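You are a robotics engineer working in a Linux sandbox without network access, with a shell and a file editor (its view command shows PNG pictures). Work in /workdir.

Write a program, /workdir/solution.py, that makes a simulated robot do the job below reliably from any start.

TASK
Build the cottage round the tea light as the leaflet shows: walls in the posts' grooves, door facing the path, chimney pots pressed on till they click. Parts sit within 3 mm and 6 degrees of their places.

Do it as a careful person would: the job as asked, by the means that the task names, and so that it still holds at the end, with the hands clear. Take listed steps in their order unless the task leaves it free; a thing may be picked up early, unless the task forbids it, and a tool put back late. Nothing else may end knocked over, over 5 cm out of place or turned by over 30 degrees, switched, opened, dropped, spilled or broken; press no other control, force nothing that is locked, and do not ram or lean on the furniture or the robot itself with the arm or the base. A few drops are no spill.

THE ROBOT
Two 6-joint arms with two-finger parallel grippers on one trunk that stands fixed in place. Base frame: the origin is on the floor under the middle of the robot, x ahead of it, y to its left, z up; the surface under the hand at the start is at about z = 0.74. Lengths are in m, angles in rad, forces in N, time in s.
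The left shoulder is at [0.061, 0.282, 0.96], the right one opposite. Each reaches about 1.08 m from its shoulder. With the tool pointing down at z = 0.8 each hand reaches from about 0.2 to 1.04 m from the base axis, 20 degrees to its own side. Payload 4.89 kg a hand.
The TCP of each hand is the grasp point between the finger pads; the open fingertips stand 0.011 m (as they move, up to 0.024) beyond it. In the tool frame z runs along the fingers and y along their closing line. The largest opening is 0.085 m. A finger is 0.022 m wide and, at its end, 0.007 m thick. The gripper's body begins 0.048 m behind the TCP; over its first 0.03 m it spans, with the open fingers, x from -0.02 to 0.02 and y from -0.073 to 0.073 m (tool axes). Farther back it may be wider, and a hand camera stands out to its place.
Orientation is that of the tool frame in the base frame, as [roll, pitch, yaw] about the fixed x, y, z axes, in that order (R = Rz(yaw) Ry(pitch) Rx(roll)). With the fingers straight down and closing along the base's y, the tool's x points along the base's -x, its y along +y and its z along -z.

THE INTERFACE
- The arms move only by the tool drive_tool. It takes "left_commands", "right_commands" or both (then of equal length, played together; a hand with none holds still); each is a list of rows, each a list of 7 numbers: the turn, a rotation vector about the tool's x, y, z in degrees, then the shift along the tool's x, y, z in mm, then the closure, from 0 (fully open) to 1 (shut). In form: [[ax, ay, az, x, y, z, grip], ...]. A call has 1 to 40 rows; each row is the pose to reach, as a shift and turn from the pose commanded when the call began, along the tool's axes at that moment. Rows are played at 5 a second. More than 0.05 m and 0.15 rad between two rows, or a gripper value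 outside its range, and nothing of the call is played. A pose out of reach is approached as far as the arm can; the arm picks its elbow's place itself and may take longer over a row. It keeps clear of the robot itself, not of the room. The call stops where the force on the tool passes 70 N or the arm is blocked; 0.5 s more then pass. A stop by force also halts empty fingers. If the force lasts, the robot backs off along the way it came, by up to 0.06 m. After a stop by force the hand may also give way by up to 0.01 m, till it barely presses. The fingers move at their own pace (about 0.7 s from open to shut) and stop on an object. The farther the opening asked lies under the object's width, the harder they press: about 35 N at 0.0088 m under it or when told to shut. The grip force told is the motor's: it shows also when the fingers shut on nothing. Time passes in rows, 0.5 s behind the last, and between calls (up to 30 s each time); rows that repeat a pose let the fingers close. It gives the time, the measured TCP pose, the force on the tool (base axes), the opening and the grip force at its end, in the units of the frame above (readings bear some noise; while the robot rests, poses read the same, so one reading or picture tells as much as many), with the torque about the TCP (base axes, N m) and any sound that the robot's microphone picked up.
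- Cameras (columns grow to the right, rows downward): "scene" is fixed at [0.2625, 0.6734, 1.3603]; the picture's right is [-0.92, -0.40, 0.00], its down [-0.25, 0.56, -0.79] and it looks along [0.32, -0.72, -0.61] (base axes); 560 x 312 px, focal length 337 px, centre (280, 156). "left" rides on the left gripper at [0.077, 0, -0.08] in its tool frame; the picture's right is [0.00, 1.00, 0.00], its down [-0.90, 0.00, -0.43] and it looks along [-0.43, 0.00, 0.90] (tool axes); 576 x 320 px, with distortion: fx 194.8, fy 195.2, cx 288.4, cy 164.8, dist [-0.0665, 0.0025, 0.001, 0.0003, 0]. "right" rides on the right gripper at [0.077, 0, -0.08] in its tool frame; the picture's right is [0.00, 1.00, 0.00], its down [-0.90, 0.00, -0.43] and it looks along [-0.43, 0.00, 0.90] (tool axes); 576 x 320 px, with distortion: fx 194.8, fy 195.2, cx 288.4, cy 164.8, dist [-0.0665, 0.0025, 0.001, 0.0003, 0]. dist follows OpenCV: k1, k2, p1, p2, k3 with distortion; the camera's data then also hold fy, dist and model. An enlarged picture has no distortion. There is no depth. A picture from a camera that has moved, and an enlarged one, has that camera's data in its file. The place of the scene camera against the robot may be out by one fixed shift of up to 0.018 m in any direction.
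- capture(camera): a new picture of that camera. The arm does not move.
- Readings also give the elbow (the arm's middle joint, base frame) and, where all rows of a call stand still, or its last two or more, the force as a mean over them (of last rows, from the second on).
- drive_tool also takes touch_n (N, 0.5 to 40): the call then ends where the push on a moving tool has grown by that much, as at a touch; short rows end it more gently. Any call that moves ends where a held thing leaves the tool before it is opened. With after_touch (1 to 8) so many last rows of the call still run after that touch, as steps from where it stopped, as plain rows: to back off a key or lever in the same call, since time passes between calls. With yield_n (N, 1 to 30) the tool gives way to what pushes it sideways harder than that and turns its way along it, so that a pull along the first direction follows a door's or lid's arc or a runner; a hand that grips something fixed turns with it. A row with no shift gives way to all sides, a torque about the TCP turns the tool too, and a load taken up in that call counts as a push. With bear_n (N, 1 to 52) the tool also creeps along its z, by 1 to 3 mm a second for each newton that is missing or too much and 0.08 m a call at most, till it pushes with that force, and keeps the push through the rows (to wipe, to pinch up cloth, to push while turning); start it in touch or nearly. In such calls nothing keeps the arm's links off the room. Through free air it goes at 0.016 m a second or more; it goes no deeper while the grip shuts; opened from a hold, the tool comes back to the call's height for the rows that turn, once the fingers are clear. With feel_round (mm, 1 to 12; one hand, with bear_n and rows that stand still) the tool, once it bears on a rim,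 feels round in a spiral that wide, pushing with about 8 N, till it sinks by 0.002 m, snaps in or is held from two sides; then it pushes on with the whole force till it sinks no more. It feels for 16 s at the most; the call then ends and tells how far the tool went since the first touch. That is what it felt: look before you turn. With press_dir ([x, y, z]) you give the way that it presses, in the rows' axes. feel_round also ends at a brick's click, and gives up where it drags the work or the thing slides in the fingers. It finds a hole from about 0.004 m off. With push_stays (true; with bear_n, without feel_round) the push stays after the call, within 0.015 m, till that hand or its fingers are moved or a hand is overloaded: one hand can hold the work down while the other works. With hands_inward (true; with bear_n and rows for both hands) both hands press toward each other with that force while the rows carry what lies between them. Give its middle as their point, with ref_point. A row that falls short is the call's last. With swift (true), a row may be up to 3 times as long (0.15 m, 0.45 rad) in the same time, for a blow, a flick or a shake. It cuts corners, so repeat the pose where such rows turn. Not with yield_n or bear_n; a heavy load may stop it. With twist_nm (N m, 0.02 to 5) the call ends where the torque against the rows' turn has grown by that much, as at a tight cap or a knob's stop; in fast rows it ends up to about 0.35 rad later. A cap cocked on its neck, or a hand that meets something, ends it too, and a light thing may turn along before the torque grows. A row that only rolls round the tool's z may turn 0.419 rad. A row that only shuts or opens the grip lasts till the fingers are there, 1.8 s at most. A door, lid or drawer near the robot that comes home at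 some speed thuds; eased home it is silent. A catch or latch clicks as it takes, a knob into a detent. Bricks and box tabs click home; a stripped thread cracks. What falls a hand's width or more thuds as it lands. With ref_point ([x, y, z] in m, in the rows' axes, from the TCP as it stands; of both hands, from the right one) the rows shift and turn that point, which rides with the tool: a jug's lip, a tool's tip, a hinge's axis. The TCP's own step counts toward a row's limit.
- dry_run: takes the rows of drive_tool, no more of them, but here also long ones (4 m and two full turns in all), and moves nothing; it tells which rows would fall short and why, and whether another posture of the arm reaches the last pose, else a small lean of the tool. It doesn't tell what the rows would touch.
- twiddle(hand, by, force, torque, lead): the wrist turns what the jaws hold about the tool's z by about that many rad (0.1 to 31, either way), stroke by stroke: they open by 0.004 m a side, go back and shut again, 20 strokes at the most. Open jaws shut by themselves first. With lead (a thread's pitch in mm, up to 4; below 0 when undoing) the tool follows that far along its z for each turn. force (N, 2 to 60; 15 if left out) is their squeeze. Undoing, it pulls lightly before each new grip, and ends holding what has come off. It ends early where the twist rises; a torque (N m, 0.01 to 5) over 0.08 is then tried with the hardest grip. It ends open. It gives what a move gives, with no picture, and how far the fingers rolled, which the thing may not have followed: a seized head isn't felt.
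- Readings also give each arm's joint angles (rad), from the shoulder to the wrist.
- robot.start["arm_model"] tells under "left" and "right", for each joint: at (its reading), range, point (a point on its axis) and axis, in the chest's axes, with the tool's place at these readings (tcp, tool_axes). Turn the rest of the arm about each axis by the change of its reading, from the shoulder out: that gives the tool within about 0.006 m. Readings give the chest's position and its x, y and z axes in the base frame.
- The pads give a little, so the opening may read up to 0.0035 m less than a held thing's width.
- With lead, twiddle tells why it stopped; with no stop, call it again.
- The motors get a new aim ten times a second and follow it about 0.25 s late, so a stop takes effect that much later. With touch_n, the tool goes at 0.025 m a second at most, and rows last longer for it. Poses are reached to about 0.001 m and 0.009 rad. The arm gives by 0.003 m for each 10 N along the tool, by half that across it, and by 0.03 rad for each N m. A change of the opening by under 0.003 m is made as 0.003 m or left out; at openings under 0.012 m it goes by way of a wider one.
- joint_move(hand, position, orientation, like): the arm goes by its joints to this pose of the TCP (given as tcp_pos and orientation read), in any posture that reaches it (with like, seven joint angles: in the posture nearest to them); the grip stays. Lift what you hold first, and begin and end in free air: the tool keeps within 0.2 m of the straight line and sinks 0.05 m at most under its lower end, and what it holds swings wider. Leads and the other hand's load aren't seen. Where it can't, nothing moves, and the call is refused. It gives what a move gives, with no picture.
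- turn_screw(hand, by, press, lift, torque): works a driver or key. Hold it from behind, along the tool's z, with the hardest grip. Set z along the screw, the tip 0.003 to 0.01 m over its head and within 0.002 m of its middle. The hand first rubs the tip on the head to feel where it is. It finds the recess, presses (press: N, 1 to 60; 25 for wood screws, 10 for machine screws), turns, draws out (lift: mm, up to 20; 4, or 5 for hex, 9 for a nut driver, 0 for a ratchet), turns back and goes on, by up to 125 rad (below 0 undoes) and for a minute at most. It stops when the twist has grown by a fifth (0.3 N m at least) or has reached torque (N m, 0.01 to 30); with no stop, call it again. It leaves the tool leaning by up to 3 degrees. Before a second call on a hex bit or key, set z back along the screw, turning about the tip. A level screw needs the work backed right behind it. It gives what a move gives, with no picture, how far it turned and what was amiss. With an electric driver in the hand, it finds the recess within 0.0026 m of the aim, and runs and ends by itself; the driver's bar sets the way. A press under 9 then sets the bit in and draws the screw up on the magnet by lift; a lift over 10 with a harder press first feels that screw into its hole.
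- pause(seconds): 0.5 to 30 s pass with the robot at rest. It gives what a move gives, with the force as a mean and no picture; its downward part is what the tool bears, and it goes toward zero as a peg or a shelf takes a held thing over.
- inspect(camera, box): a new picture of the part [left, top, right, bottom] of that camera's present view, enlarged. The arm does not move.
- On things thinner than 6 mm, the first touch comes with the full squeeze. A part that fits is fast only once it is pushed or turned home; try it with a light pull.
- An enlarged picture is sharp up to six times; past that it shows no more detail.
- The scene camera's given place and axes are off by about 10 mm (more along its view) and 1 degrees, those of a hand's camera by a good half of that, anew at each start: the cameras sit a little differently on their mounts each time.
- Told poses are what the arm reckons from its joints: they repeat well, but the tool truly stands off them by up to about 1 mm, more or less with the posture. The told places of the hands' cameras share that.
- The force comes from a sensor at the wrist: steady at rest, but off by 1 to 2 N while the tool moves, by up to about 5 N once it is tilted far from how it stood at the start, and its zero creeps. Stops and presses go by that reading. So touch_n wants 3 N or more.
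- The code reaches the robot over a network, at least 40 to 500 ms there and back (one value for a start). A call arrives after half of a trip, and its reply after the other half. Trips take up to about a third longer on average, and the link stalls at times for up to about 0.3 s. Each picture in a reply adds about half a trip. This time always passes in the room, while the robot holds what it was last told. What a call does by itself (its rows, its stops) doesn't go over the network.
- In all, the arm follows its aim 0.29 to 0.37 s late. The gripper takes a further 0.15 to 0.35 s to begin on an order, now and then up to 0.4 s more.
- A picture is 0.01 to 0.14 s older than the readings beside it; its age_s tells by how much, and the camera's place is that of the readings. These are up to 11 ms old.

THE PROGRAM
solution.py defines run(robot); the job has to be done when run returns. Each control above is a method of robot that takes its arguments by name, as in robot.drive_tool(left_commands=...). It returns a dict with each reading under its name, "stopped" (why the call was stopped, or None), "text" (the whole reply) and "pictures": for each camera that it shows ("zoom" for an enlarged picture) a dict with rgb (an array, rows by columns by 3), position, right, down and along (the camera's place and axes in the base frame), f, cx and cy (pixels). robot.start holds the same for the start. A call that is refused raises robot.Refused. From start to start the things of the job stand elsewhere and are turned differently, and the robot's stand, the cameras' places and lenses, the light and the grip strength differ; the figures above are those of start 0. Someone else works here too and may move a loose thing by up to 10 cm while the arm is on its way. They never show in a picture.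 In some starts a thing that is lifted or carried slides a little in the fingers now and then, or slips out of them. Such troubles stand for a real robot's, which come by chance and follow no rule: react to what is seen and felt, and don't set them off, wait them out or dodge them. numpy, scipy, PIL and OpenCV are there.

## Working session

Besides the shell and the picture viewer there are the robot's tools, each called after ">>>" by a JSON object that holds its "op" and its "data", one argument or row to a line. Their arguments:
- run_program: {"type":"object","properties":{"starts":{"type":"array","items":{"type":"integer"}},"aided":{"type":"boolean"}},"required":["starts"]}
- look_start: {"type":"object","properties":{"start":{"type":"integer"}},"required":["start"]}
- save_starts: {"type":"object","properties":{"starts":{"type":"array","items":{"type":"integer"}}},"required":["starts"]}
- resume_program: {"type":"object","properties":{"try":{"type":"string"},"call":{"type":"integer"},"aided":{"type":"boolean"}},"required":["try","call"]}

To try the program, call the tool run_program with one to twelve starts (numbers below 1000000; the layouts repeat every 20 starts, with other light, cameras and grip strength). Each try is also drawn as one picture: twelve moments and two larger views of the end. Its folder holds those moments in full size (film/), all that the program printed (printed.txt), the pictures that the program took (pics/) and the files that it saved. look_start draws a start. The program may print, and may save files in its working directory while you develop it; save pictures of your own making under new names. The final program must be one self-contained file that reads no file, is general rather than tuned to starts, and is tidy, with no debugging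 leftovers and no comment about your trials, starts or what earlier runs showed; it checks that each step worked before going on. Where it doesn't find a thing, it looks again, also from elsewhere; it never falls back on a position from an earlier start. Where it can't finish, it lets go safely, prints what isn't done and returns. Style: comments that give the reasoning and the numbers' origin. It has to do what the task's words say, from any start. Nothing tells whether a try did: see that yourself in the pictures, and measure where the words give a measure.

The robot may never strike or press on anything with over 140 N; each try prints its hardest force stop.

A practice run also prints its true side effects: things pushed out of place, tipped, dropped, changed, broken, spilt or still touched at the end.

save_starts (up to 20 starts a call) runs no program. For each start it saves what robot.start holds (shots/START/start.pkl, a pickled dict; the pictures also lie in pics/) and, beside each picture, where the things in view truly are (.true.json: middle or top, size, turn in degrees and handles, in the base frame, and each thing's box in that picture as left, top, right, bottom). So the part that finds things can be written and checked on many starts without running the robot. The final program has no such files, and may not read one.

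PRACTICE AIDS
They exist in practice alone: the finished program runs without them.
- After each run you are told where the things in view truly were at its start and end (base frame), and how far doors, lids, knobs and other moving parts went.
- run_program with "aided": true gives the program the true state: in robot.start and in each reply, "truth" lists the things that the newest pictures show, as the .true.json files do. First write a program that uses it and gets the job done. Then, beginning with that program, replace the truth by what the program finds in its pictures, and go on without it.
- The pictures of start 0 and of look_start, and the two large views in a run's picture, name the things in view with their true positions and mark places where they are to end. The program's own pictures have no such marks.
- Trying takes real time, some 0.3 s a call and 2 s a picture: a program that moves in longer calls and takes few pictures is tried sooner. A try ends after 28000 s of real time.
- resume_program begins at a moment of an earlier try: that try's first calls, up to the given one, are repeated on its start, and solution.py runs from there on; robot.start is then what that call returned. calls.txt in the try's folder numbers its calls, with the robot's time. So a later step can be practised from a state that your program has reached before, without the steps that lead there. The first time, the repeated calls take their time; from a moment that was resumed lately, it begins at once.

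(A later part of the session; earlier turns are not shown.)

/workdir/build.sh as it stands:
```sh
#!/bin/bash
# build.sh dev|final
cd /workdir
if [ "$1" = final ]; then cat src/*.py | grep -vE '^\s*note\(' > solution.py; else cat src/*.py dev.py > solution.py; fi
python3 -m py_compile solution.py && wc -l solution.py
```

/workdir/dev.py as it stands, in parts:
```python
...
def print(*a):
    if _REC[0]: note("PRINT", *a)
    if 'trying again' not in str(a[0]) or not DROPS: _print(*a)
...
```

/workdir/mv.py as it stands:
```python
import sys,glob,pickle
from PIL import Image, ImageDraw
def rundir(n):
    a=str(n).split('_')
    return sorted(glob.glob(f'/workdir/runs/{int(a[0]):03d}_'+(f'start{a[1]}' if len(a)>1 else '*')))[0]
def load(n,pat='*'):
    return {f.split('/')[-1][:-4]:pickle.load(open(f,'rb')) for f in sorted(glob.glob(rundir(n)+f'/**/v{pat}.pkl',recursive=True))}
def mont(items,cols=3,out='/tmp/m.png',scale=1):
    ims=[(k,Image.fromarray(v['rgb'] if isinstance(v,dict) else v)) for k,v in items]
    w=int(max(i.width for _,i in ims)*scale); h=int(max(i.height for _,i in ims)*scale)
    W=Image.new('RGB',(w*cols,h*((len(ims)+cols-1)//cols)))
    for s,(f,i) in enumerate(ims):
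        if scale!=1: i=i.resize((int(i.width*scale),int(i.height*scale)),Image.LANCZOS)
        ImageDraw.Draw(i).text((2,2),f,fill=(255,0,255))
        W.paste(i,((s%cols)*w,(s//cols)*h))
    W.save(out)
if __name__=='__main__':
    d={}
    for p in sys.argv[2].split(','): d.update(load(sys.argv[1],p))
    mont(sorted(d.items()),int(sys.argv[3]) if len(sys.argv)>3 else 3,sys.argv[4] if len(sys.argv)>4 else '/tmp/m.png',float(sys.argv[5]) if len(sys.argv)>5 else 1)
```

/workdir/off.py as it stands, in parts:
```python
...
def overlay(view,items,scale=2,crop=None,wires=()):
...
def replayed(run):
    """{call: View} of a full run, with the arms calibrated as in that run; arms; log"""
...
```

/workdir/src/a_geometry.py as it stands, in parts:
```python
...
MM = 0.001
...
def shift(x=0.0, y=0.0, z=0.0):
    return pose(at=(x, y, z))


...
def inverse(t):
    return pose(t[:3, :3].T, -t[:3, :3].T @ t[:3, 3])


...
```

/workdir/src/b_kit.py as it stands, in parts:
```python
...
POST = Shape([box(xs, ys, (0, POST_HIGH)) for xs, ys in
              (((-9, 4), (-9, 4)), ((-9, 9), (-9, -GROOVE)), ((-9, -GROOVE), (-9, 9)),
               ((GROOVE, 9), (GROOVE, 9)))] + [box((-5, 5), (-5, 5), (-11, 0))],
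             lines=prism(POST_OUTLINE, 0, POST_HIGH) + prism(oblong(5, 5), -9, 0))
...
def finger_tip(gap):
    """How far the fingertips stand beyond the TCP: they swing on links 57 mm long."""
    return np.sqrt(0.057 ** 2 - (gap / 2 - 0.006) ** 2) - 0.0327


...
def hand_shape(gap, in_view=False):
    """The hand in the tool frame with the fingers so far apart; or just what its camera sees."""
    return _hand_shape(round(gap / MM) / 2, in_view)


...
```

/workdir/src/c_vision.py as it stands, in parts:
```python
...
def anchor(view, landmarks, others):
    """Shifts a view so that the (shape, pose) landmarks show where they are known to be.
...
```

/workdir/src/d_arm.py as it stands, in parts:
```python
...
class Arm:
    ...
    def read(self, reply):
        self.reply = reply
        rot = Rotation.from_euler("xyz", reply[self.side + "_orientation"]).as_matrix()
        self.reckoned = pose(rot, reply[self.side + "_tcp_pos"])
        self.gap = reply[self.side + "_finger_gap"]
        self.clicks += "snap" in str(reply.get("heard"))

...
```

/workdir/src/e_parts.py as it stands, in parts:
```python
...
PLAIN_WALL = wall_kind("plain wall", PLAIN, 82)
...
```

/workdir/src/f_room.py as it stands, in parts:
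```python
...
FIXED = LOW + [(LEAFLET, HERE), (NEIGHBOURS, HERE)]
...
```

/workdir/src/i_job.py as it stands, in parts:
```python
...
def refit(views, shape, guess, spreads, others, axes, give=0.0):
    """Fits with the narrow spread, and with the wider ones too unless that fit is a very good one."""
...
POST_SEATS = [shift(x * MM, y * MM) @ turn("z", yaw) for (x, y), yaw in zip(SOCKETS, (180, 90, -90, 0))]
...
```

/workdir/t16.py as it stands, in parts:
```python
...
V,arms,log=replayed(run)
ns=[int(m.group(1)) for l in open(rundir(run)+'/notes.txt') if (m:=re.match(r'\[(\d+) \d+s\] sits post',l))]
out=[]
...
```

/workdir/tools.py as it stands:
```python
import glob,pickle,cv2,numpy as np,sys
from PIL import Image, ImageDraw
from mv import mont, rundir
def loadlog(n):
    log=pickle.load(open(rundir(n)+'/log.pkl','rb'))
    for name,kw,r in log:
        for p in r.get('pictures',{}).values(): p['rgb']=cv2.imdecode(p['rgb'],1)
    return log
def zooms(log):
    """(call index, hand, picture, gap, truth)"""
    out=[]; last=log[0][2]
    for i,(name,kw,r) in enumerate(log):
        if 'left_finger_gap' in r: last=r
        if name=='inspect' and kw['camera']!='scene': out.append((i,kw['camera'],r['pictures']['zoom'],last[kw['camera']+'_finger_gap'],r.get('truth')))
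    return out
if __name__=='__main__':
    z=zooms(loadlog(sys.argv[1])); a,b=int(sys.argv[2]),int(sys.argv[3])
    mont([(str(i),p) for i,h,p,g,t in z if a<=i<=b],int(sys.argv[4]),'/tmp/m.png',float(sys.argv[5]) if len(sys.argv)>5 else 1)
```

View /workdir/runs/024_start118/film.png

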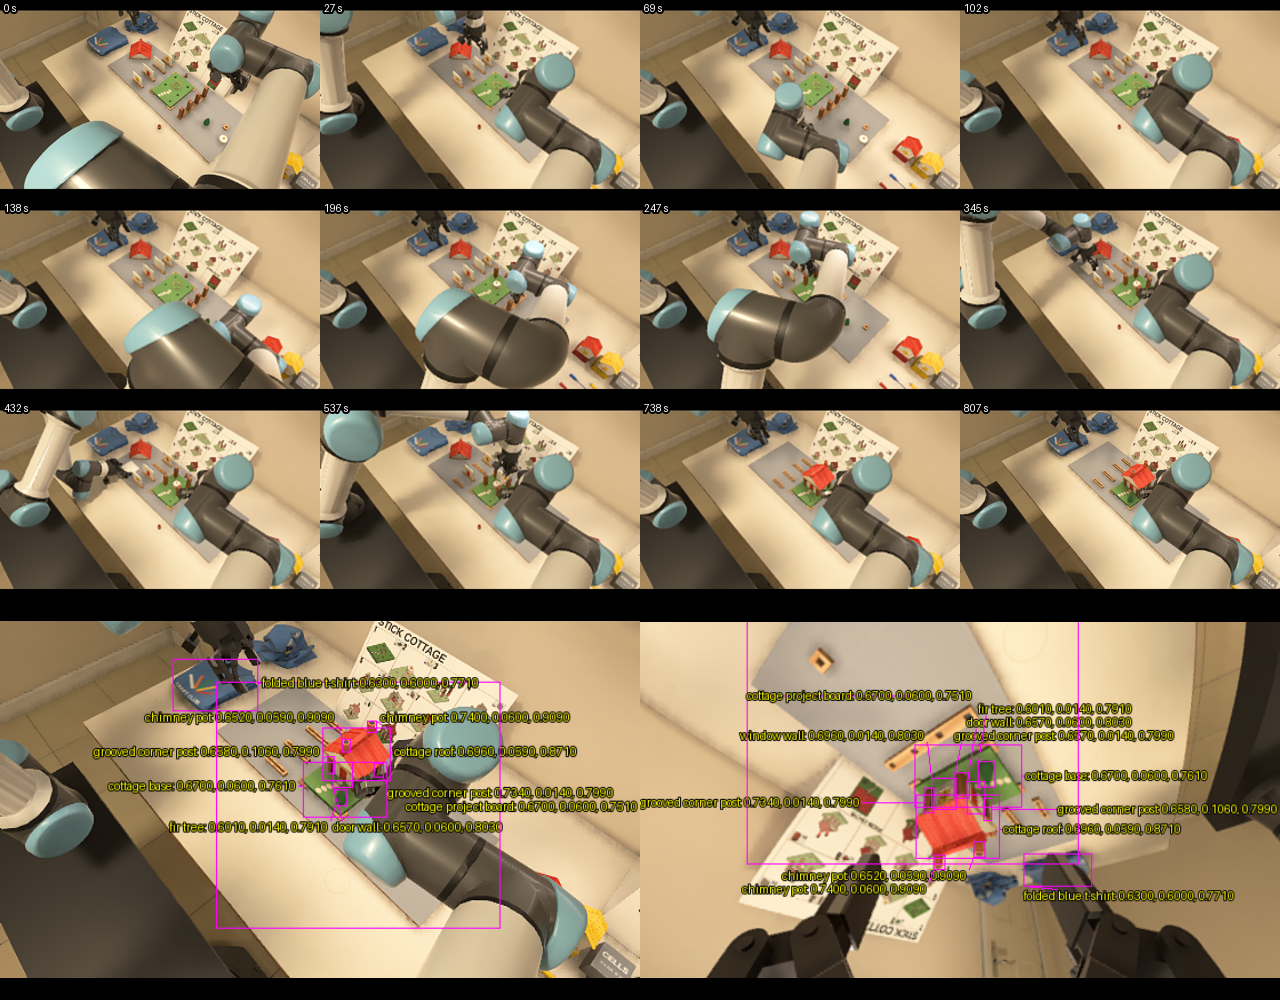

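```bash
cd /workdir; grep -E "gripped [0-9.]+m (82|74|66)\.0m" runs/01[5-9]_*/notes.txt runs/02*_*/notes.txt | sed -e 's/runs\///; s/\/notes.txt//' | cut -c1-120; cat off.py
```

```text
015_start13:[379 822s] gripped 66.4m 66.0m [-0.18, -0.08, 0.39]m [1.1, 0.1, -0.9]
015_start13:[417 915s] gripped 66.4m 66.0m [0.33, -0.08, -1.72]m [-0.6, 0.6, 2.3]
015_start13:[461 1003s] gripped 66.4m 66.0m [-0.85, 0.61, -0.55]m [-0.7, -0.9, -0.7]
015_start13:[485 1064s] gripped 66.4m 66.0m [0.97, 0.22, -1.04]m [-1.7, 0.1, 2.9]
015_start13:[559 1230s] gripped 82.4m 82.0m [-1.2, 0.12, 0.26]m [-1.4, 1.2, 3.2]
017_start40:[340 722s] gripped 82.6m 82.0m [-0.01, -0.1, -0.23]m [-0.9, 0.2, 0.2]
017_start40:[366 778s] gripped 82.6m 82.0m [0.5, -0.53, -0.7]m [-0.1, 1.2, 5.9]
017_start41:[239 464s] gripped 82.4m 82.0m [1.04, -0.25, -0.33]m [2.51, 3.59, -0.2]
017_start41:[291 579s] gripped 74.5m 74.0m [-0.75, -0.37, -0.44]m [-0.8, 2.2, 0.3]
017_start41:[315 635s] gripped 66.4m 66.0m [-1.05, 0.38, -0.81]m [0.7, 0.6, 4.5]
017_start41:[402 800s] gripped 82.4m 82.0m [-0.74, 0.07, -0.23]m [-2.81, -1.99, 1.9]
017_start41:[427 851s] gripped 82.4m 82.0m [0.71, 0.55, -0.84]m [-1.91, -3.09, 2.6]
017_start42:[333 712s] gripped 45.2m 74.0m [2.38, -5.95, -8.99]m [2.7, -12.9, 17.1]
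017_start42:[351 758s] gripped 46.7m 74.0m [0.55, -7.83, -8.65]m [3.83, -20.39, 15.3]
017_start42:[368 806s] gripped 74.5m 74.0m [0.06, -0.44, 0.31]m [-1.1, -1.1, 0.9]
017_start42:[389 863s] gripped 66.4m 66.0m [-0.08, -0.01, -0.8]m [2.1, 0.9, 2.3]
017_start42:[407 915s] gripped 66.4m 66.0m [-0.81, 0.08, -0.65]m [1.8, 1.5, 2.5]
017_start43:[313 659s] gripped 66.3m 66.0m [0.0, -1.16, -1.02]m [0.1, 0.2, 1.7]
017_start43:[354 748s] gripped 66.3m 66.0m [-0.61, 0.08, -0.14]m [1.0, -1.1, -0.5]
017_start43:[375 794s] gripped 66.3m 66.0m [-0.13, -0.3, -0.87]m [1.0, -0.6, -0.1]
017_start43:[424 908s] gripped 82.4m 82.0m [0.45, -0.08, -0.98]m [0.6, -0.9, -0.3]
017_start43:[449 969s] gripped 82.4m 82.0m [0.44, 0.14, 0.39]m [-0.0, -0.6, 0.2]
017_start43:[471 1023s] gripped 82.4m 82.0m [0.21, 0.43, -1.14]m [-0.7, 1.0, 4.9]
017_start44:[381 894s] gripped 82.4m 82.0m [0.17, 0.4, -1.31]m [0.6, 0.4, 0.6]
017_start44:[401 941s] gripped 82.4m 82.0m [-0.78, 0.16, -0.92]m [2.61, 2.69, 5.8]
017_start44:[443 1023s] gripped 66.4m 66.0m [-0.53, -0.12, 0.51]m [0.5, 0.8, 1.0]
017_start47:[313 664s] gripped 66.4m 66.0m [-0.43, -0.56, 0.28]m [1.1, 1.0, 2.3]
017_start47:[340 729s] gripped 66.4m 66.0m [0.42, 0.53, -0.07]m [0.5, 0.7, -1.3]
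017_start47:[382 815s] gripped 22.4m 74.0m [-0.2, 1.0, -10.22]m [1.1, 1.1, 1.0]
017_start47:[399 854s] gripped 66.4m 66.0m [0.13, -0.57, 0.47]m [1.8, 0.1, 1.6]
017_start49:[380 832s] gripped 82.3m 82.0m [-0.93, 0.09, -0.67]m [0.0, 0.0, -0.2]
017_start49:[403 888s] gripped 82.3m 82.0m [-0.11, 0.23, -1.94]m [0.7, -0.4, 4.5]
017_start49:[445 971s] gripped 66.4m 66.0m [-1.33, 0.68, -0.03]m [2.8, 0.0, 2.4]
017_start49:[468 1026s] gripped 66.4m 66.0m [-0.29, -0.72, -1.49]m [2.8, 0.6, -0.3]
017_start49:[534 1145s] gripped 82.3m 82.0m [-0.73, 0.09, -0.77]m [0.9, 0.3, 2.7]
017_start49:[554 1186s] gripped 82.3m 82.0m [0.11, 0.3, -0.03]m [4.4, 0.61, 3.1]
017_start51:[359 762s] gripped 42.5m 82.0m [-1.21, -1.88, -13.49]m [-6.2, -10.7, 31.1]
017_start51:[559 1170s] gripped 82.5m 82.0m [1.34, 0.38, -1.15]m [1.9, 0.5, -0.4]
018_start40:[285 524s] gripped 82.6m 82.0m [-0.49, -0.45, 0.53]m [-1.0, -0.8, 0.9]
018_start40:[307 574s] gripped 82.6m 82.0m [0.55, 0.69, -0.93]m [0.1, 0.4, 1.6]
018_start40:[328 632s] gripped 82.6m 82.0m [0.14, -0.98, -0.24]m [0.6, -1.2, 3.0]
018_start40:[348 683s] gripped 82.6m 82.0m [0.62, -0.15, -1.11]m [-0.4, -0.3, 1.6]
018_start40:[373 748s] gripped 82.6m 82.0m [-0.58, -0.46, -0.67]m [-0.4, -0.0, 2.4]
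018_start40:[400 816s] gripped 82.6m 82.0m [0.84, -0.61, -1.25]m [-1.0, 0.1, 3.3]
018_start40:[464 948s] gripped 66.6m 66.0m [0.25, -0.24, -0.45]m [-0.49, -1.7, 3.0]
018_start40:[528 1071s] gripped 82.6m 82.0m [0.11, 0.33, 0.76]m [-0.6, -1.4, 1.9]
018_start41:[387 789s] gripped 82.4m 82.0m [-0.28, 0.18, -0.81]m [-0.5, 0.5, 0.2]
018_start42:[297 627s] gripped 66.4m 66.0m [-0.77, 0.93, -0.11]m [1.8, 2.4, 0.0]
018_start44:[250 520s] gripped 66.4m 66.0m [-0.77, 0.04, 0.31]m [0.3, -0.0, 0.8]
018_start44:[274 580s] gripped 66.4m 66.0m [0.06, -0.3, -1.01]m [-1.5, -0.8, 2.9]
018_start47:[440 1229s] gripped 74.7m 66.0m [0.12, -0.53, -0.79]m [0.1, 0.6, 1.0]
018_start47:[533 1561s] gripped 66.4m 66.0m [1.09, 1.15, -0.29]m [0.4, 0.5, -1.1]
018_start49:[400 1180s] gripped 66.4m 66.0m [-0.17, 0.72, -0.74]m [-0.3, 1.2, 7.3]
018_start50:[375 826s] gripped 66.5m 66.0m [0.67, -1.21, 0.64]m [0.5, -0.3, 1.8]
018_start50:[404 895s] gripped 66.5m 66.0m [-0.1, 0.59, -1.7]m [-1.0, 2.7, 4.0]
018_start50:[559 1306s] gripped 74.3m 74.0m [0.04, 0.89, 0.42]m [0.8, 1.0, 1.5]
018_start50:[587 1374s] gripped 61.2m 74.0m [-0.82, -0.06, -6.35]m [-0.6, -0.3, 13.0]
018_start50:[611 1437s] gripped 74.3m 74.0m [-0.66, -0.97, -0.33]m [0.5, 2.1, 1.3]
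018_start50:[640 1515s] gripped 74.3m 74.0m [-0.59, 0.02, -0.57]m [0.4, 2.2, 1.4]
018_start50:[668 1588s] gripped 74.3m 74.0m [-0.51, -1.37, -0.02]m [0.8, 2.3, 0.7]
018_start50:[696 1662s] gripped 74.3m 74.0m [-0.53, 0.51, 0.08]m [0.7, 1.7, 1.0]
018_start50:[791 1899s] gripped 82.3m 82.0m [-0.52, 0.57, -1.94]m [-0.2, 1.0, 7.0]
018_start50:[823 1967s] gripped 82.3m 82.0m [0.08, -0.09, -0.27]m [-1.4, 2.3, 2.6]
018_start51:[481 938s] gripped 82.5m 82.0m [0.28, 0.26, -0.31]m [0.8, -0.2, -0.2]
018_start52:[218 468s] gripped 82.4m 82.0m [0.5, 0.47, -0.35]m [0.6, -0.5, 1.2]
018_start52:[243 523s] gripped 82.4m 82.0m [-0.73, -0.6, -1.18]m [1.6, -0.3, 2.8]
018_start52:[305 649s] gripped 66.3m 66.0m [-0.65, 0.16, -0.27]m [-1.3, 0.8, 2.0]
018_start53:[267 470s] gripped 66.4m 66.0m [-0.22, -0.05, -0.51]m [-0.2, 3.4, 2.8]
018_start53:[321 572s] gripped 82.4m 82.0m [-0.73, -0.3, 0.23]m [-0.5, 4.8, 1.6]
020_start48:[317 633s] gripped 74.4m 74.0m [-0.23, -0.02, -0.3]m [-0.2, 1.5, -0.4]
020_start48:[338 683s] gripped 66.2m 66.0m [0.39, -0.06, -1.11]m [-1.7, 1.8, 3.7]
020_start48:[400 805s] gripped 73.3m 74.0m [-0.33, 0.08, -0.47]m [-0.7, 0.6, -0.3]
020_start48:[422 854s] gripped 82.5m 82.0m [-0.24, 0.13, -0.57]m [-0.71, 2.7, 1.2]
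020_start49:[307 605s] gripped 73.3m 74.0m [0.47, -0.28, -0.35]m [0.8, 0.3, 1.7]
020_start49:[332 654s] gripped 82.3m 82.0m [-0.73, -0.05, -0.91]m [4.2, 0.2, 1.6]
020_start49:[354 695s] gripped 64.5m 74.0m [0.33, 0.43, -4.91]m [3.0, 0.9, 9.0]
020_start49:[371 737s] gripped 74.3m 74.0m [0.05, 0.36, -0.41]m [0.8, 0.5, 0.8]
020_start49:[392 778s] gripped 82.3m 82.0m [-0.27, 0.14, -0.23]m [4.2, 0.6, 2.2]
020_start51:[405 807s] gripped 82.5m 82.0m [-0.17, -0.45, -1.26]m [-1.8, 0.21, 2.1]
020_start51:[439 884s] gripped 82.5m 82.0m [0.33, -0.39, -1.27]m [-0.7, -0.5, -1.3]
020_start51:[478 965s] gripped 66.4m 66.0m [-0.51, 1.36, 0.31]m [-1.1, 0.3, -2.6]
020_start51:[502 1025s] gripped 66.4m 66.0m [0.15, -0.46, -1.3]m [-1.5, -1.2, 1.8]
020_start51:[548 1107s] gripped 66.4m 66.0m [-0.36, -0.3, -0.36]m [1.0, 0.2, 0.1]
020_start51:[591 1188s] gripped 82.5m 82.0m [0.01, -0.09, -0.52]m [1.1, -0.5, 0.6]
021_start24:[395 855s] gripped 82.5m 82.0m [-0.23, -0.56, -1.86]m [-3.49, 1.72, 2.5]
021_start24:[440 968s] gripped 82.5m 82.0m [-0.61, 0.24, -0.66]m [1.5, 0.5, 3.3]
021_start28:[199 414s] gripped 61.9m 74.0m [-0.24, -2.06, -5.86]m [2.0, -3.0, 9.3]
021_start28:[216 467s] gripped 74.4m 74.0m [0.46, 0.02, -0.57]m [-0.2, -0.3, -0.1]
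021_start28:[253 569s] gripped 82.3m 82.0m [-0.47, -0.14, 0.39]m [0.3, 0.1, 0.8]
021_start28:[277 624s] gripped 82.3m 82.0m [0.16, 0.25, -0.62]m [0.5, 0.1, 3.4]
021_start28:[338 755s] gripped 74.4m 74.0m [-0.54, 0.32, 0.53]m [0.1, -0.4, 0.2]
021_start28:[360 804s] gripped 66.5m 66.0m [-0.47, 0.25, -0.36]m [-1.3, 0.5, 0.7]
021_start28:[414 912s] gripped 82.3m 82.0m [0.82, 0.1, -0.74]m [1.3, -0.8, 0.7]
021_start29:[226 464s] gripped 82.3m 82.0m [-0.62, 0.02, -0.82]m [0.8, 0.6, 1.5]
021_start29:[307 663s] gripped 74.3m 74.0m [0.48, -0.22, 0.53]m [-1.0, -2.2, -0.3]
021_start29:[328 712s] gripped 66.4m 66.0m [-0.17, -0.5, -0.18]m [-0.5, -0.5, -0.1]
021_start29:[402 866s] gripped 82.3m 82.0m [1.18, -0.5, -0.1]m [-0.6, -0.5, 1.5]
021_start31:[297 639s] gripped 66.3m 66.0m [-0.38, -0.92, -0.61]m [-2.7, -1.5, 3.9]
021_start31:[338 728s] gripped 66.0m 74.0m [0.35, 2.24, -3.58]m [-2.1, -2.4, 6.4]
021_start31:[355 779s] gripped 65.3m 74.0m [1.2, 1.98, -3.67]m [-2.1, -2.0, 6.7]
021_start31:[372 833s] gripped 66.8m 74.0m [-1.14, -0.98, -3.32]m [-0.8, -0.9, 7.1]
021_start31:[395 883s] gripped 66.3m 66.0m [-0.51, -0.07, -0.78]m [-2.8, 1.7, 3.2]
021_start31:[436 972s] gripped 82.4m 82.0m [-0.23, 0.11, 0.44]m [-1.8, -0.7, 1.1]
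021_start33:[537 1223s] gripped 74.4m 74.0m [-0.68, -0.73, 0.54]m [-0.6, -0.4, 2.1]
021_start33:[581 1328s] gripped 82.5m 82.0m [0.14, 0.87, -1.77]m [-0.7, 0.3, 6.8]
021_start34:[610 1508s] gripped 74.4m 74.0m [-0.51, 0.09, 0.25]m [0.0, 0.4, 1.4]
021_start57:[268 598s] gripped 82.5m 82.0m [0.24, -0.11, -0.38]m [1.9, 1.2, -1.8]
022_start24:[270 591s] gripped 66.5m 66.0m [-0.1, 0.18, -0.11]m [-0.0, -0.3, 0.9]
022_start24:[290 648s] gripped 66.0m 66.0m [-0.17, -0.38, -1.02]m [0.7, -0.4, 1.9]
022_start24:[311 703s] gripped 66.5m 66.0m [0.36, 0.2, -0.47]m [1.2, 0.39, 1.7]
022_start54:[420 792s] gripped 82.5m 82.0m [-0.39, -0.03, -0.15]m [-0.7, -0.9, 0.6]
022_start56:[287 685s] gripped 82.4m 82.0m [0.24, -0.34, -0.06]m [0.2, 0.0, 0.9]
022_start56:[330 760s] gripped 66.2m 66.0m [-0.67, -0.05, 1.1]m [1.2, 0.5, 0.1]
022_start56:[352 811s] gripped 66.2m 66.0m [0.43, 0.24, -0.44]m [-1.4, 0.1, 1.1]
022_start56:[399 907s] gripped 66.2m 66.0m [0.47, -0.43, 0.4]m [-1.3, -0.2, 1.2]
022_start56:[422 963s] gripped 66.2m 66.0m [0.18, 0.18, -1.07]m [2.1, 0.3, -0.2]
022_start58:[250 531s] gripped 82.4m 82.0m [-0.03, -0.02, -0.44]m [-0.8, -0.3, 2.0]
022_start59:[325 553s] gripped 63.1m 74.0m [-0.31, -1.15, -5.35]m [-0.1, 0.6, 1.0]
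022_start59:[376 683s] gripped 74.8m 82.0m [0.03, -0.51, 0.09]m [-0.3, -0.0, 0.2]
022_start59:[435 833s] gripped 62.8m 74.0m [0.4, 0.33, 0.07]m [-0.6, -0.5, 1.3]
022_start59:[455 886s] gripped 73.2m 74.0m [0.62, -0.08, 0.68]m [-0.5, -0.3, 0.6]
022_start59:[481 937s] gripped 82.3m 82.0m [0.23, -0.29, -0.85]m [-0.2, 0.8, 1.0]
022_start59:[526 1053s] gripped 66.5m 66.0m [-0.19, -0.09, 0.15]m [-3.0, -0.1, 1.3]
022_start59:[547 1108s] gripped 66.5m 66.0m [0.16, -0.27, 0.37]m [-0.1, -0.4, 1.0]
022_start59:[569 1156s] gripped 66.5m 66.0m [-0.14, 0.51, -0.33]m [-0.8, -0.9, 0.9]
023_start103:[374 840s] gripped 74.5m 74.0m [-0.29, 1.05, -0.59]m [-0.51, 1.1, 1.2]
023_start103:[492 1076s] gripped 66.4m 66.0m [0.5, 0.15, -1.7]m [-1.5, -0.01, 4.7]
023_start103:[565 1192s] gripped 82.4m 82.0m [-0.31, 0.14, -0.06]m [-0.8, 0.8, 1.4]
024_start118:[201 350s] gripped 70.8m 82.0m [-1.21, 0.72, -6.02]m [-0.0, 0.7, 13.9]
024_start118:[221 393s] gripped 69.2m 82.0m [-1.16, 1.29, -6.34]m [-1.6, 3.4, 14.2]
024_start118:[245 434s] gripped 82.3m 82.0m [-0.12, -0.26, -1.06]m [0.5, -1.8, 1.5]
"""offline helpers: loads src/*.py into this namespace"""
import glob,sys,time,pickle
for f in sorted(glob.glob('/workdir/src/*.py')): exec(compile(open(f).read(),f,'exec'))
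from tools import loadlog,zooms
from mv import mont,load
np.set_printoptions(suppress=True,precision=3,linewidth=160)
class FakeArm:
    def __init__(s,start,side):
        tool=pose(Rotation.from_euler('xyz',start[side+'_orientation']).as_matrix(),start[side+'_tcp_pos'])
        s.told_mount=inverse(tool)@camera_pose(start['pictures'][side]); s.mount=s.told_mount.copy(); s.frame=np.eye(4); s.grey=np.ones(3); s.side=side
def overlay(view,items,scale=2,crop=None,wires=()):
    im=cv2.resize(view.rgb.astype(np.uint8),None,fx=scale,fy=scale,interpolation=cv2.INTER_CUBIC); allp=[]
    for shape,t in wires:
        for so in shape.solids:
            h=ConvexHull(so.corners); P=carry(inverse(view.camera)@t,so.corners)
            for f,(simp,nb) in enumerate(zip(h.simplices,h.neighbors)):
                for k in range(3):
                    if abs(h.equations[f,:3]@h.equations[nb[k],:3])<0.99:
                        a,b=P[np.delete(simp,k)]
                        if min(a[2],b[2])>0.01: cv2.line(im,*[tuple(np.round((view.pixels(q)+0.5)*scale-0.5).astype(int).tolist()) for q in (a,b)],(0,0,255),1)
    for shape,t in items:
        e=Edges(view,shape,inverse(view.camera)@t,[],0.0); allp.append(e.pixels)
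        for p in e.pixels: 
            q=np.round((p+0.5)*scale-0.5).astype(int); im[q[1],q[0]]=(0,255,255); im[q[1]+1,q[0]]=(0,0,255)
    if crop:
        allp=np.vstack(allp); c=((allp.min(0)+allp.max(0))/2*scale).astype(int) if len(allp) else np.array(im.shape[1::-1])//2
        x0=int(np.clip(c[0]-crop[0]//2,0,max(0,im.shape[1]-crop[0]))); y0=int(np.clip(c[1]-crop[1]//2,0,max(0,im.shape[0]-crop[1])))
        im=im[y0:y0+crop[1],x0:x0+crop[0]]
    return im
DATA=['8_2','9_25','9_46','9_70','9_91','9_113','9_157']
def ready(run):
    """views (work frame), arms, truth things with 'at' in mm in the true B frame"""
    log=loadlog(run); z=zooms(log); arms={h:FakeArm(log[0][2],h) for h in('left','right')}
    views=[View(p,arms[h],g) for i,h,p,g,t in z]
    seen={}
    for i,h,p,g,t in z:
        for q in t or []: seen[(q['name'],tuple(q['centre']))]=q
    post=sorted([t['centre'] for t in seen.values() if 'post' in t['name']])[0]; B=np.array([post[0]+0.09,post[1]+0.14,0.766])
    for t in seen.values(): t['at']=(np.array(t['centre'])-B)*1000
    import os; c=f'/tmp/cal_{run}.pkl'
    if os.path.exists(c):
        for h,d in pickle.load(open(c,'rb')).items(): arms[h].__dict__.update(d)
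    else:
        arms['right'].frame=inverse(spot_base(views[0],0.74)); calibrate(views[1:5])
        arms['left'].frame=arms['right'].frame; calibrate(views[-8:-4])
        pickle.dump({h:a.__dict__ for h,a in arms.items()},open(c,'wb'))
    return views,arms,list(seen.values())
def replayed(run):
    """{call: View} of a full run, with the arms calibrated as in that run; arms; log"""
    import os
    log=loadlog(run); z=zooms(log); arms={h:FakeArm(log[0][2],h) for h in('left','right')}
    views={i:View(p,arms[h],g) for i,h,p,g,t in z}
    from mv import rundir
    c=rundir(run)+'/cal.pkl'
    if os.path.exists(c):
        for h,d in pickle.load(open(c,'rb')).items(): arms[h].__dict__.update(d)
    else:
        v=list(views.values())
        arms['left'].frame=inverse(spot_base(v[0],0.74)); calibrate(v[1:5])
        arms['right'].frame=arms['left'].frame; calibrate(v[7:11])
        pickle.dump({h:a.__dict__ for h,a in arms.items()},open(c,'wb'))
    return views,arms,log
```

```bash
cd /workdir; sed -n 170,182p runs/024_start118/calls.txt | cut -c1-150; cat sv.py | head -30; grep -h "in hand" runs/02[0-4]_*/notes.txt | awk '{ if ($NF+0 < 0.6) print }' | cut -c1-110 | head -40
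```

```text
170 292.6 s drive_tool
171 294.1 s drive_tool
172 295.7 s drive_tool
173 299.0 s drive_tool
174 299.1 s inspect
175 299.2 s inspect
176 300.8 s drive_tool
177 300.9 s inspect
178 301.0 s inspect
179 305.8 s drive_tool
180 306.9 s drive_tool
181 308.6 s drive_tool
182 310.0 s drive_tool
"""sv.py RUN_START first last [cols scale]: montage of the zoom pictures between those calls"""
import sys,cv2,numpy as np
from tools import loadlog,zooms
from mv import mont
log=loadlog(sys.argv[1]); a=sys.argv[2]
want=[int(x) for x in a.split(',')] if ',' in a else range(int(a),int(sys.argv[3])+1)
rest=sys.argv[3:] if ',' in a else sys.argv[4:]
z=[(f'{i} {h}',p) for i,h,p,g,t in zooms(log) if i in want]
mont(z,int(rest[0]) if rest else 3,'/tmp/m.png',float(rest[1]) if len(rest)>1 else 0.75); print([k for k,_ in z])
[84 192s] in hand [-0.28, 1.58, -0.14]m [0.54, -0.12, 0.0] 0.71 [0.06, 0.02, 0.09]m
[102 224s] in hand [1.63, 2.05, -0.18]m [0.5, 0.36, -0.95] 0.79 [0.13, 0.02, 0.16]m
[124 260s] in hand [2.41, 1.41, -0.48]m [0.31, 0.4, -0.83] 0.76 [0.12, 0.03, 0.15]m
[160 335s] in hand [0.1, 0.37, -0.12]m [0.06, 0.24, 0.04] 0.78 [0.12, 0.03, 0.17]m
[203 440s] in hand [0.08, 0.94, 0.89]m [-0.03, 0.93, 0.16] 0.74 [0.2, 0.02, 0.21]m
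[85 192s] in hand [0.24, -1.57, -0.18]m [-0.12, -0.13, -0.0] 0.69 [0.06, 0.02, 0.09]m
[119 271s] in hand [1.68, -0.89, 0.53]m [-0.35, 0.65, -0.23] 0.77 [0.1, 0.02, 0.14]m
[129 284s] in hand [3.15, -1.66, -0.61]m [0.13, 0.11, -0.1] 0.77 [0.11, 0.02, 0.15]m
[168 363s] in hand [0.86, 0.2, -0.01]m [-0.1, 0.05, -0.09] 0.74 [0.09, 0.02, 0.11]m
[187 399s] in hand [-0.46, -1.72, -0.37]m [0.06, 0.41, -0.48] 0.83 [0.14, 0.03, 0.19]m
[209 434s] in hand [0.24, -0.2, -0.94]m [-0.03, -0.24, -0.66] 0.75 [0.12, 0.03, 0.15]m
[254 521s] in hand [-0.77, -0.94, 1.04]m [0.16, 0.09, 0.26] 0.74 [0.16, 0.05, 0.21]m
[297 606s] in hand [0.14, -1.95, 0.51]m [-0.56, -0.13, 0.28] 0.78 [0.15, 0.04, 0.21]m
[321 650s] in hand [-0.13, -1.06, 0.76]m [0.09, -0.01, 0.32] 0.75 [0.16, 0.04, 0.25]m
[85 179s] in hand [-0.02, -0.56, -0.29]m [0.13, -0.21, -0.0] 0.81 [0.06, 0.02, 0.08]m
[104 210s] in hand [-2.15, -1.28, -0.47]m [-0.71, 0.52, -0.26] 0.82 [0.14, 0.03, 0.16]m
[148 315s] in hand [-0.92, -1.07, -0.54]m [-0.61, -0.79, -0.04] 0.78 [0.14, 0.05, 0.15]m
[185 389s] in hand [-1.61, 0.04, -0.05]m [0.56, 0.45, -0.04] 0.80 [0.12, 0.03, 0.15]m
[207 424s] in hand [-0.17, -0.47, -0.35]m [0.21, 0.6, 0.15] 0.79 [0.14, 0.03, 0.17]m
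[230 460s] in hand [0.86, -0.55, -0.79]m [-0.43, -0.05, -0.37] 0.79 [0.13, 0.03, 0.15]m
[274 539s] in hand [-1.41, 0.52, 0.5]m [0.08, 0.04, -0.02] 0.80 [0.19, 0.04, 0.24]m
[342 693s] in hand [-1.26, -0.62, 0.27]m [-0.23, 0.29, -0.22] 0.85 [0.08, 0.06, 0.11]m
[364 730s] in hand [-0.71, -1.01, 0.95]m [0.13, -0.11, 0.22] 0.75 [0.19, 0.04, 0.23]m
[426 862s] in hand [-0.71, -0.41, 0.81]m [0.42, 0.15, -0.45] 0.88 [0.1, 0.06, 0.08]m
[472 965s] in hand [-0.04, -0.19, -0.21]m [-0.08, 0.01, 0.1] 0.89 [0.08, 0.05, 0.18]m
[495 1003s] in hand [-0.25, -0.73, -0.32]m [0.31, 0.01, -0.07] 0.67 [0.1, 0.03, 0.13]m
[517 1038s] in hand [-2.11, -0.77, 0.37]m [-0.15, -0.36, 0.0] 0.73 [0.09, 0.02, 0.11]m
[560 1117s] in hand [0.33, -0.73, -2.21]m [-0.34, 1.04, 0.53] 0.68 [0.14, 0.11, 0.18]m
[84 196s] in hand [0.22, 0.04, -0.4]m [0.12, -0.17, 0.0] 0.81 [0.06, 0.02, 0.08]m
[104 225s] in hand [-0.77, 0.26, -0.37]m [-0.45, 0.15, 0.04] 0.85 [0.14, 0.03, 0.15]m
[143 291s] in hand [-0.55, 0.15, 0.02]m [0.43, 0.24, 0.17] 0.76 [0.14, 0.02, 0.15]m
[166 326s] in hand [-0.5, -0.02, -0.54]m [-0.38, 0.35, -0.02] 0.84 [0.15, 0.03, 0.17]m
[185 353s] in hand [-0.21, 0.01, 0.26]m [0.22, 0.86, 0.57] 0.79 [0.12, 0.02, 0.14]m
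[229 460s] in hand [-1.02, -0.13, 0.72]m [0.52, 0.15, 0.38] 0.81 [0.18, 0.05, 0.26]m
[272 536s] in hand [0.18, 0.76, -0.11]m [0.08, -0.16, 0.18] 0.74 [0.18, 0.05, 0.22]m
[336 662s] in hand [-0.65, 0.35, 0.5]m [0.14, -0.01, -0.26] 0.87 [0.1, 0.06, 0.08]m
[396 786s] in hand [-0.85, 0.56, 0.46]m [0.14, 0.11, -0.07] 0.90 [0.14, 0.06, 0.1]m
[434 858s] in hand [-0.4, 0.66, -0.53]m [0.54, 0.71, -0.1] 0.82 [0.07, 0.05, 0.22]m
[508 1035s] in hand [-1.39, 0.49, -0.24]m [-0.34, -0.04, -0.24] 0.85 [0.08, 0.07, 0.11]m
[587 1223s] in hand [-0.69, 0.24, 0.52]m [0.37, 0.02, -0.28] 0.75 [0.1, 0.06, 0.12]m
```

```bash
cd /workdir; grep -E "in hand .*\] 0\.[0-5][0-9]" runs/02[0-4]_*/notes.txt | sed -e 's/runs\///; s/\/notes.txt//' | cut -c1-110 | head -40; python3 sv.py 24_118 174,175,177,178 2 1.0
```

```text
020_start50:[395 816s] in hand [4.17, 1.51, 2.18]m [0.33, -4.38, 0.1] 0.45 [0.18, 0.06, 0.24]m
020_start50:[398 818s] in hand [-4.15, 0.94, 5.86]m [-0.18, 17.18, -0.17] 0.46 [0.19, 0.07, 0.24]m
020_start50:[588 1225s] in hand [3.89, 0.03, 0.37]m [-0.23, -0.16, -0.18] 0.58 [0.13, 0.03, 0.19]m
020_start50:[602 1240s] in hand [-1.81, 2.45, -2.24]m [-0.01, 0.23, 0.46] 0.56 [0.12, 0.05, 0.16]m
021_start33:[188 406s] in hand [0.44, 0.18, -0.17]m [-0.1, 0.59, 0.62] 0.57 [0.13, 0.05, 0.16]m
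021_start34:[308 697s] in hand [1.53, 1.01, 1.2]m [0.49, 7.24, -0.9] 0.46 [0.1, 0.04, 0.14]m
021_start34:[311 700s] in hand [1.72, 0.99, 0.51]m [0.36, 7.21, -0.57] 0.46 [0.1, 0.04, 0.14]m
021_start34:[356 845s] in hand [-0.57, 0.62, 3.18]m [-0.16, 17.14, -0.74] 0.41 [0.27, 0.1, 0.25]m
021_start34:[359 848s] in hand [0.32, 0.78, 3.94]m [0.12, 17.68, 0.22] 0.44 [0.27, 0.06, 0.25]m
021_start34:[407 1014s] in hand [-3.2, -0.88, 8.32]m [1.35, 10.58, -1.24] 0.43 [0.27, 0.04, 0.24]m
021_start34:[410 1016s] in hand [-5.19, -1.15, 7.03]m [0.71, 9.97, -0.45] 0.43 [0.28, 0.04, 0.24]m
023_start103:[203 327s] in hand [-2.26, 0.58, -4.97]m [0.51, 7.69, -0.68] 0.56
023_start103:[206 330s] in hand [-1.77, 0.21, -1.4]m [0.24, 4.82, 0.09] 0.53
023_start103:[209 331s] in hand [-1.09, 0.17, -1.37]m [0.18, 3.7, 0.03] 0.54
023_start105:[240 419s] in hand [0.27, -1.48, -2.86]m [-2.01, -0.66, 0.24] 0.59
024_start118:[175 299s] in hand [0.96, 0.44, 17.42]m [0.78, 7.41, -0.12] 0.46
024_start118:[178 301s] in hand [-0.52, 0.17, 15.2]m [1.84, 6.64, -0.25] 0.52
['174 left', '175 right', '177 left', '178 right']
```

View /tmp/m.png

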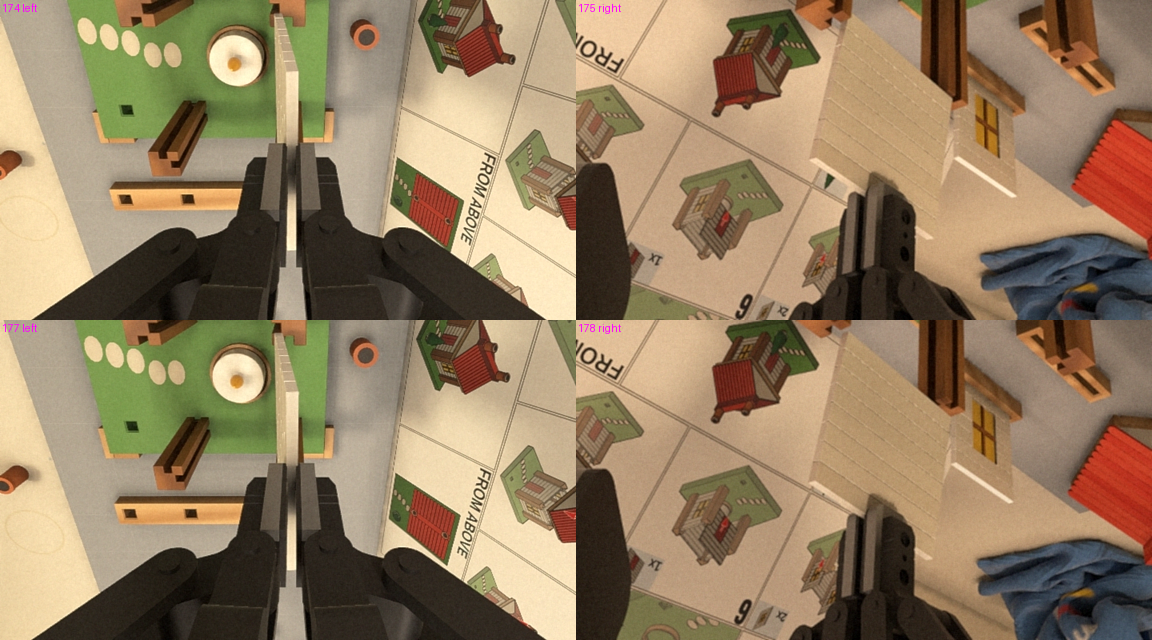

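```bash
cd /workdir; cat > /tmp/t.py <<'E'
import sys; sys.path.insert(0,'/workdir')
from off import *
def note(*a): pass
exec(open('/workdir/off.py').read().split('from tools')[0].split('\n',1)[1]) if False else None
def go(run,calls,kind,k):
    views,arms,log=replayed(run)
    ims=[]
    for a,b in calls:
        vs=[views[a],views[b]]
        tool=vs[0].tool
        vs[1].rival=[(hand_shape(vs[0].gap),tool)]
        things=FIXED+[(POST,t) for t in POST_SEATS]
        hand=kind.holds[0][0]
        g=tool@inverse(hand)
        for v in vs: anchor(v,[(POST,t) for t in POST_SEATS[:4]],things+[(kind.shape,g)])
        tool=vs[0].tool; g=tool@inverse(hand)
        pads=tool@shift(z=finger_tip(0.004)-8*MM)
        sp=[(d,1.2,d,0.7,1.5*d,0.7) for d in (1.5,4,8)]
        f=refit(vs,kind.shape,g,sp,things,pads,give=0.25)
        print(a,f.x[:3]*1000,np.degrees(f.x[3:6]),round(f.support,2),f.count)
        ims+=[overlay(v,[(kind.shape,f.pose)],1) for v in vs]
        for i in range(2):
            f=refit(vs,kind.shape,f.pose,sp,things,pads,give=0.25)
            print('   again',f.x[:3]*1000,np.degrees(f.x[3:6]),round(f.support,2),f.count)
        ims+=[overlay(v,[(kind.shape,f.pose)],1) for v in vs]
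    cv2.imwrite('/tmp/m.png',np.vstack([np.hstack(ims[i:i+2]) for i in range(0,len(ims),2)])[...,::-1])
go('24_118',[(174,175),(177,178)],PLAIN_WALL,0)
E
python3 /tmp/t.py
```

```text
174 [-2.29   1.191  5.648] [ 0.545  8.077 -0.13 ] 0.4 293
   again [ 1.03  -0.463  9.734] [ 1.102 -0.988  0.09 ] 0.52 355
   again [0.007 0.01  0.028] [ 0.036 -0.027 -0.009] 0.52 355
177 [-2.755  0.902  3.33 ] [1.565 7.283 0.367] 0.43 322
   again [ 1.742 -0.257 10.002] [ 0.169 -0.617 -0.433] 0.52 362
   again [ 0.001 -0.004 -0.02 ] [ 0.008  0.007 -0.025] 0.52 362
```

View /tmp/m.png

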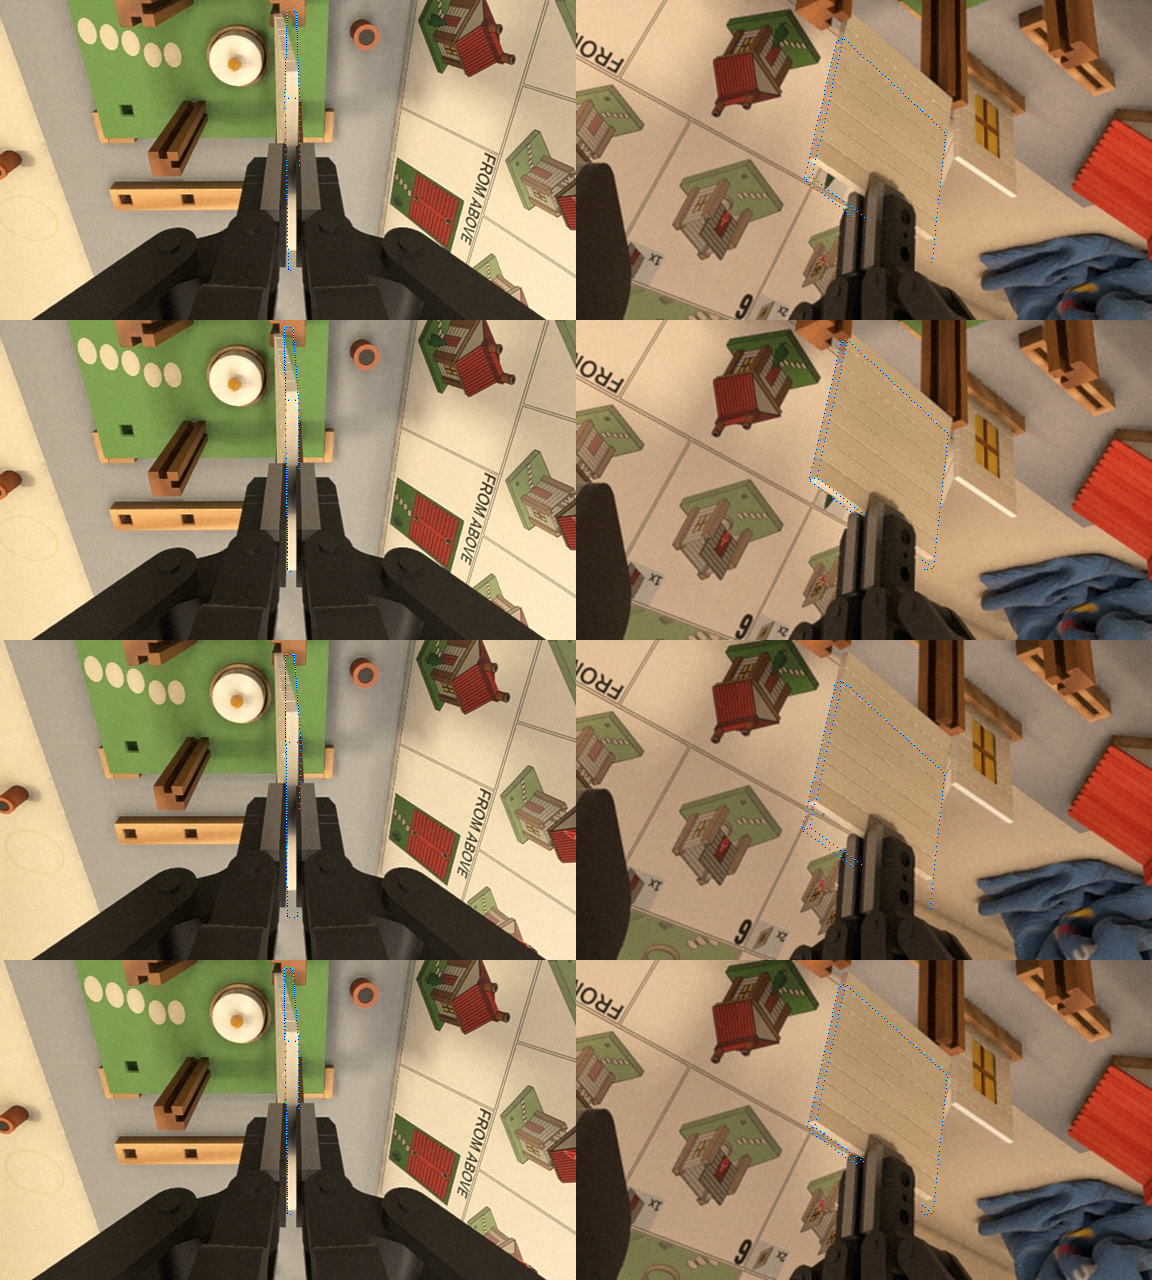

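```bash
cd /workdir; cat ed.py; cat lint.py; ./build.sh final; cp solution.py /tmp/before_final.py; grep -n "#" solution.py | wc -l
```

```text
def sub(f,a,b,n=1):
    f='/workdir/src/'+[x for x in __import__('os').listdir('/workdir/src') if x.startswith(f)][0] if len(f)==1 else f
    s=open(f).read(); assert a in s,(f,a); open(f,'w').write(s.replace(a,b) if n==0 else s.replace(a,b,n))
import ast,sys,collections,re
src=open('/workdir/solution.py').read(); tree=ast.parse(src)
loads=collections.Counter(n.id for n in ast.walk(tree) if isinstance(n,ast.Name) and isinstance(n.ctx,ast.Load))
attrs=collections.Counter(n.attr for n in ast.walk(tree) if isinstance(n,ast.Attribute) and isinstance(n.ctx,ast.Load))
for n in tree.body:
    if isinstance(n,(ast.FunctionDef,ast.ClassDef)) and not loads[n.name] and n.name!='run': print('unused def',n.name)
    if isinstance(n,(ast.Import,ast.ImportFrom)):
        for a in n.names:
            if not loads[(a.asname or a.name)]: print('unused import',a.name)
    if isinstance(n,ast.Assign):
        for m in ast.walk(n):
            if isinstance(m,ast.Name) and isinstance(m.ctx,ast.Store) and not loads[m.id]: print('unused global',m.id)
    if isinstance(n,ast.ClassDef):
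        for m in n.body:
            if isinstance(m,ast.FunctionDef) and not m.name.startswith('__') and not attrs[m.name]: print('unused method',n.name,m.name)
for n in ast.walk(tree):
    if isinstance(n,ast.Attribute) and isinstance(n.ctx,ast.Store) and not attrs[n.attr]: print('unused attr',n.attr,n.lineno)
    if isinstance(n,ast.FunctionDef):
        l={m.id for m in ast.walk(n) if isinstance(m,ast.Name) and isinstance(m.ctx,ast.Load)}
        for m in ast.walk(n):
            if isinstance(m,ast.Name) and isinstance(m.ctx,ast.Store) and m.id not in l and m.id!='_': print('unused local',n.name,m.id,m.lineno)
        for a in n.args.args:
            if a.arg not in l and a.arg not in('self','_'): print('unused arg',n.name,a.arg)
import builtins
defined=set(dir(builtins))|{m.id for m in ast.walk(tree) if isinstance(m,ast.Name) and isinstance(m.ctx,ast.Store)}|{m.arg for m in ast.walk(tree) if isinstance(m,ast.arg)}|{m.name for m in ast.walk(tree) if isinstance(m,(ast.FunctionDef,ast.ClassDef,ast.ExceptHandler))}|{(a.asname or a.name) for n in tree.body if isinstance(n,(ast.Import,ast.ImportFrom)) for a in n.names}
print('undefined',set(loads)-defined)
L=src.split('\n')
print('lengths',collections.Counter(min(len(l)//5*5,125) for l in L if len(l)>=105))
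for i,l in enumerate(L):
    if len(l)>115: print(i+1,len(l),l.strip()[:60])
    if l!=l.rstrip(): print('trailing',i+1)
print('triple blank',len(re.findall(r'\n\n\n\n',src)))
2407 solution.py
113
```

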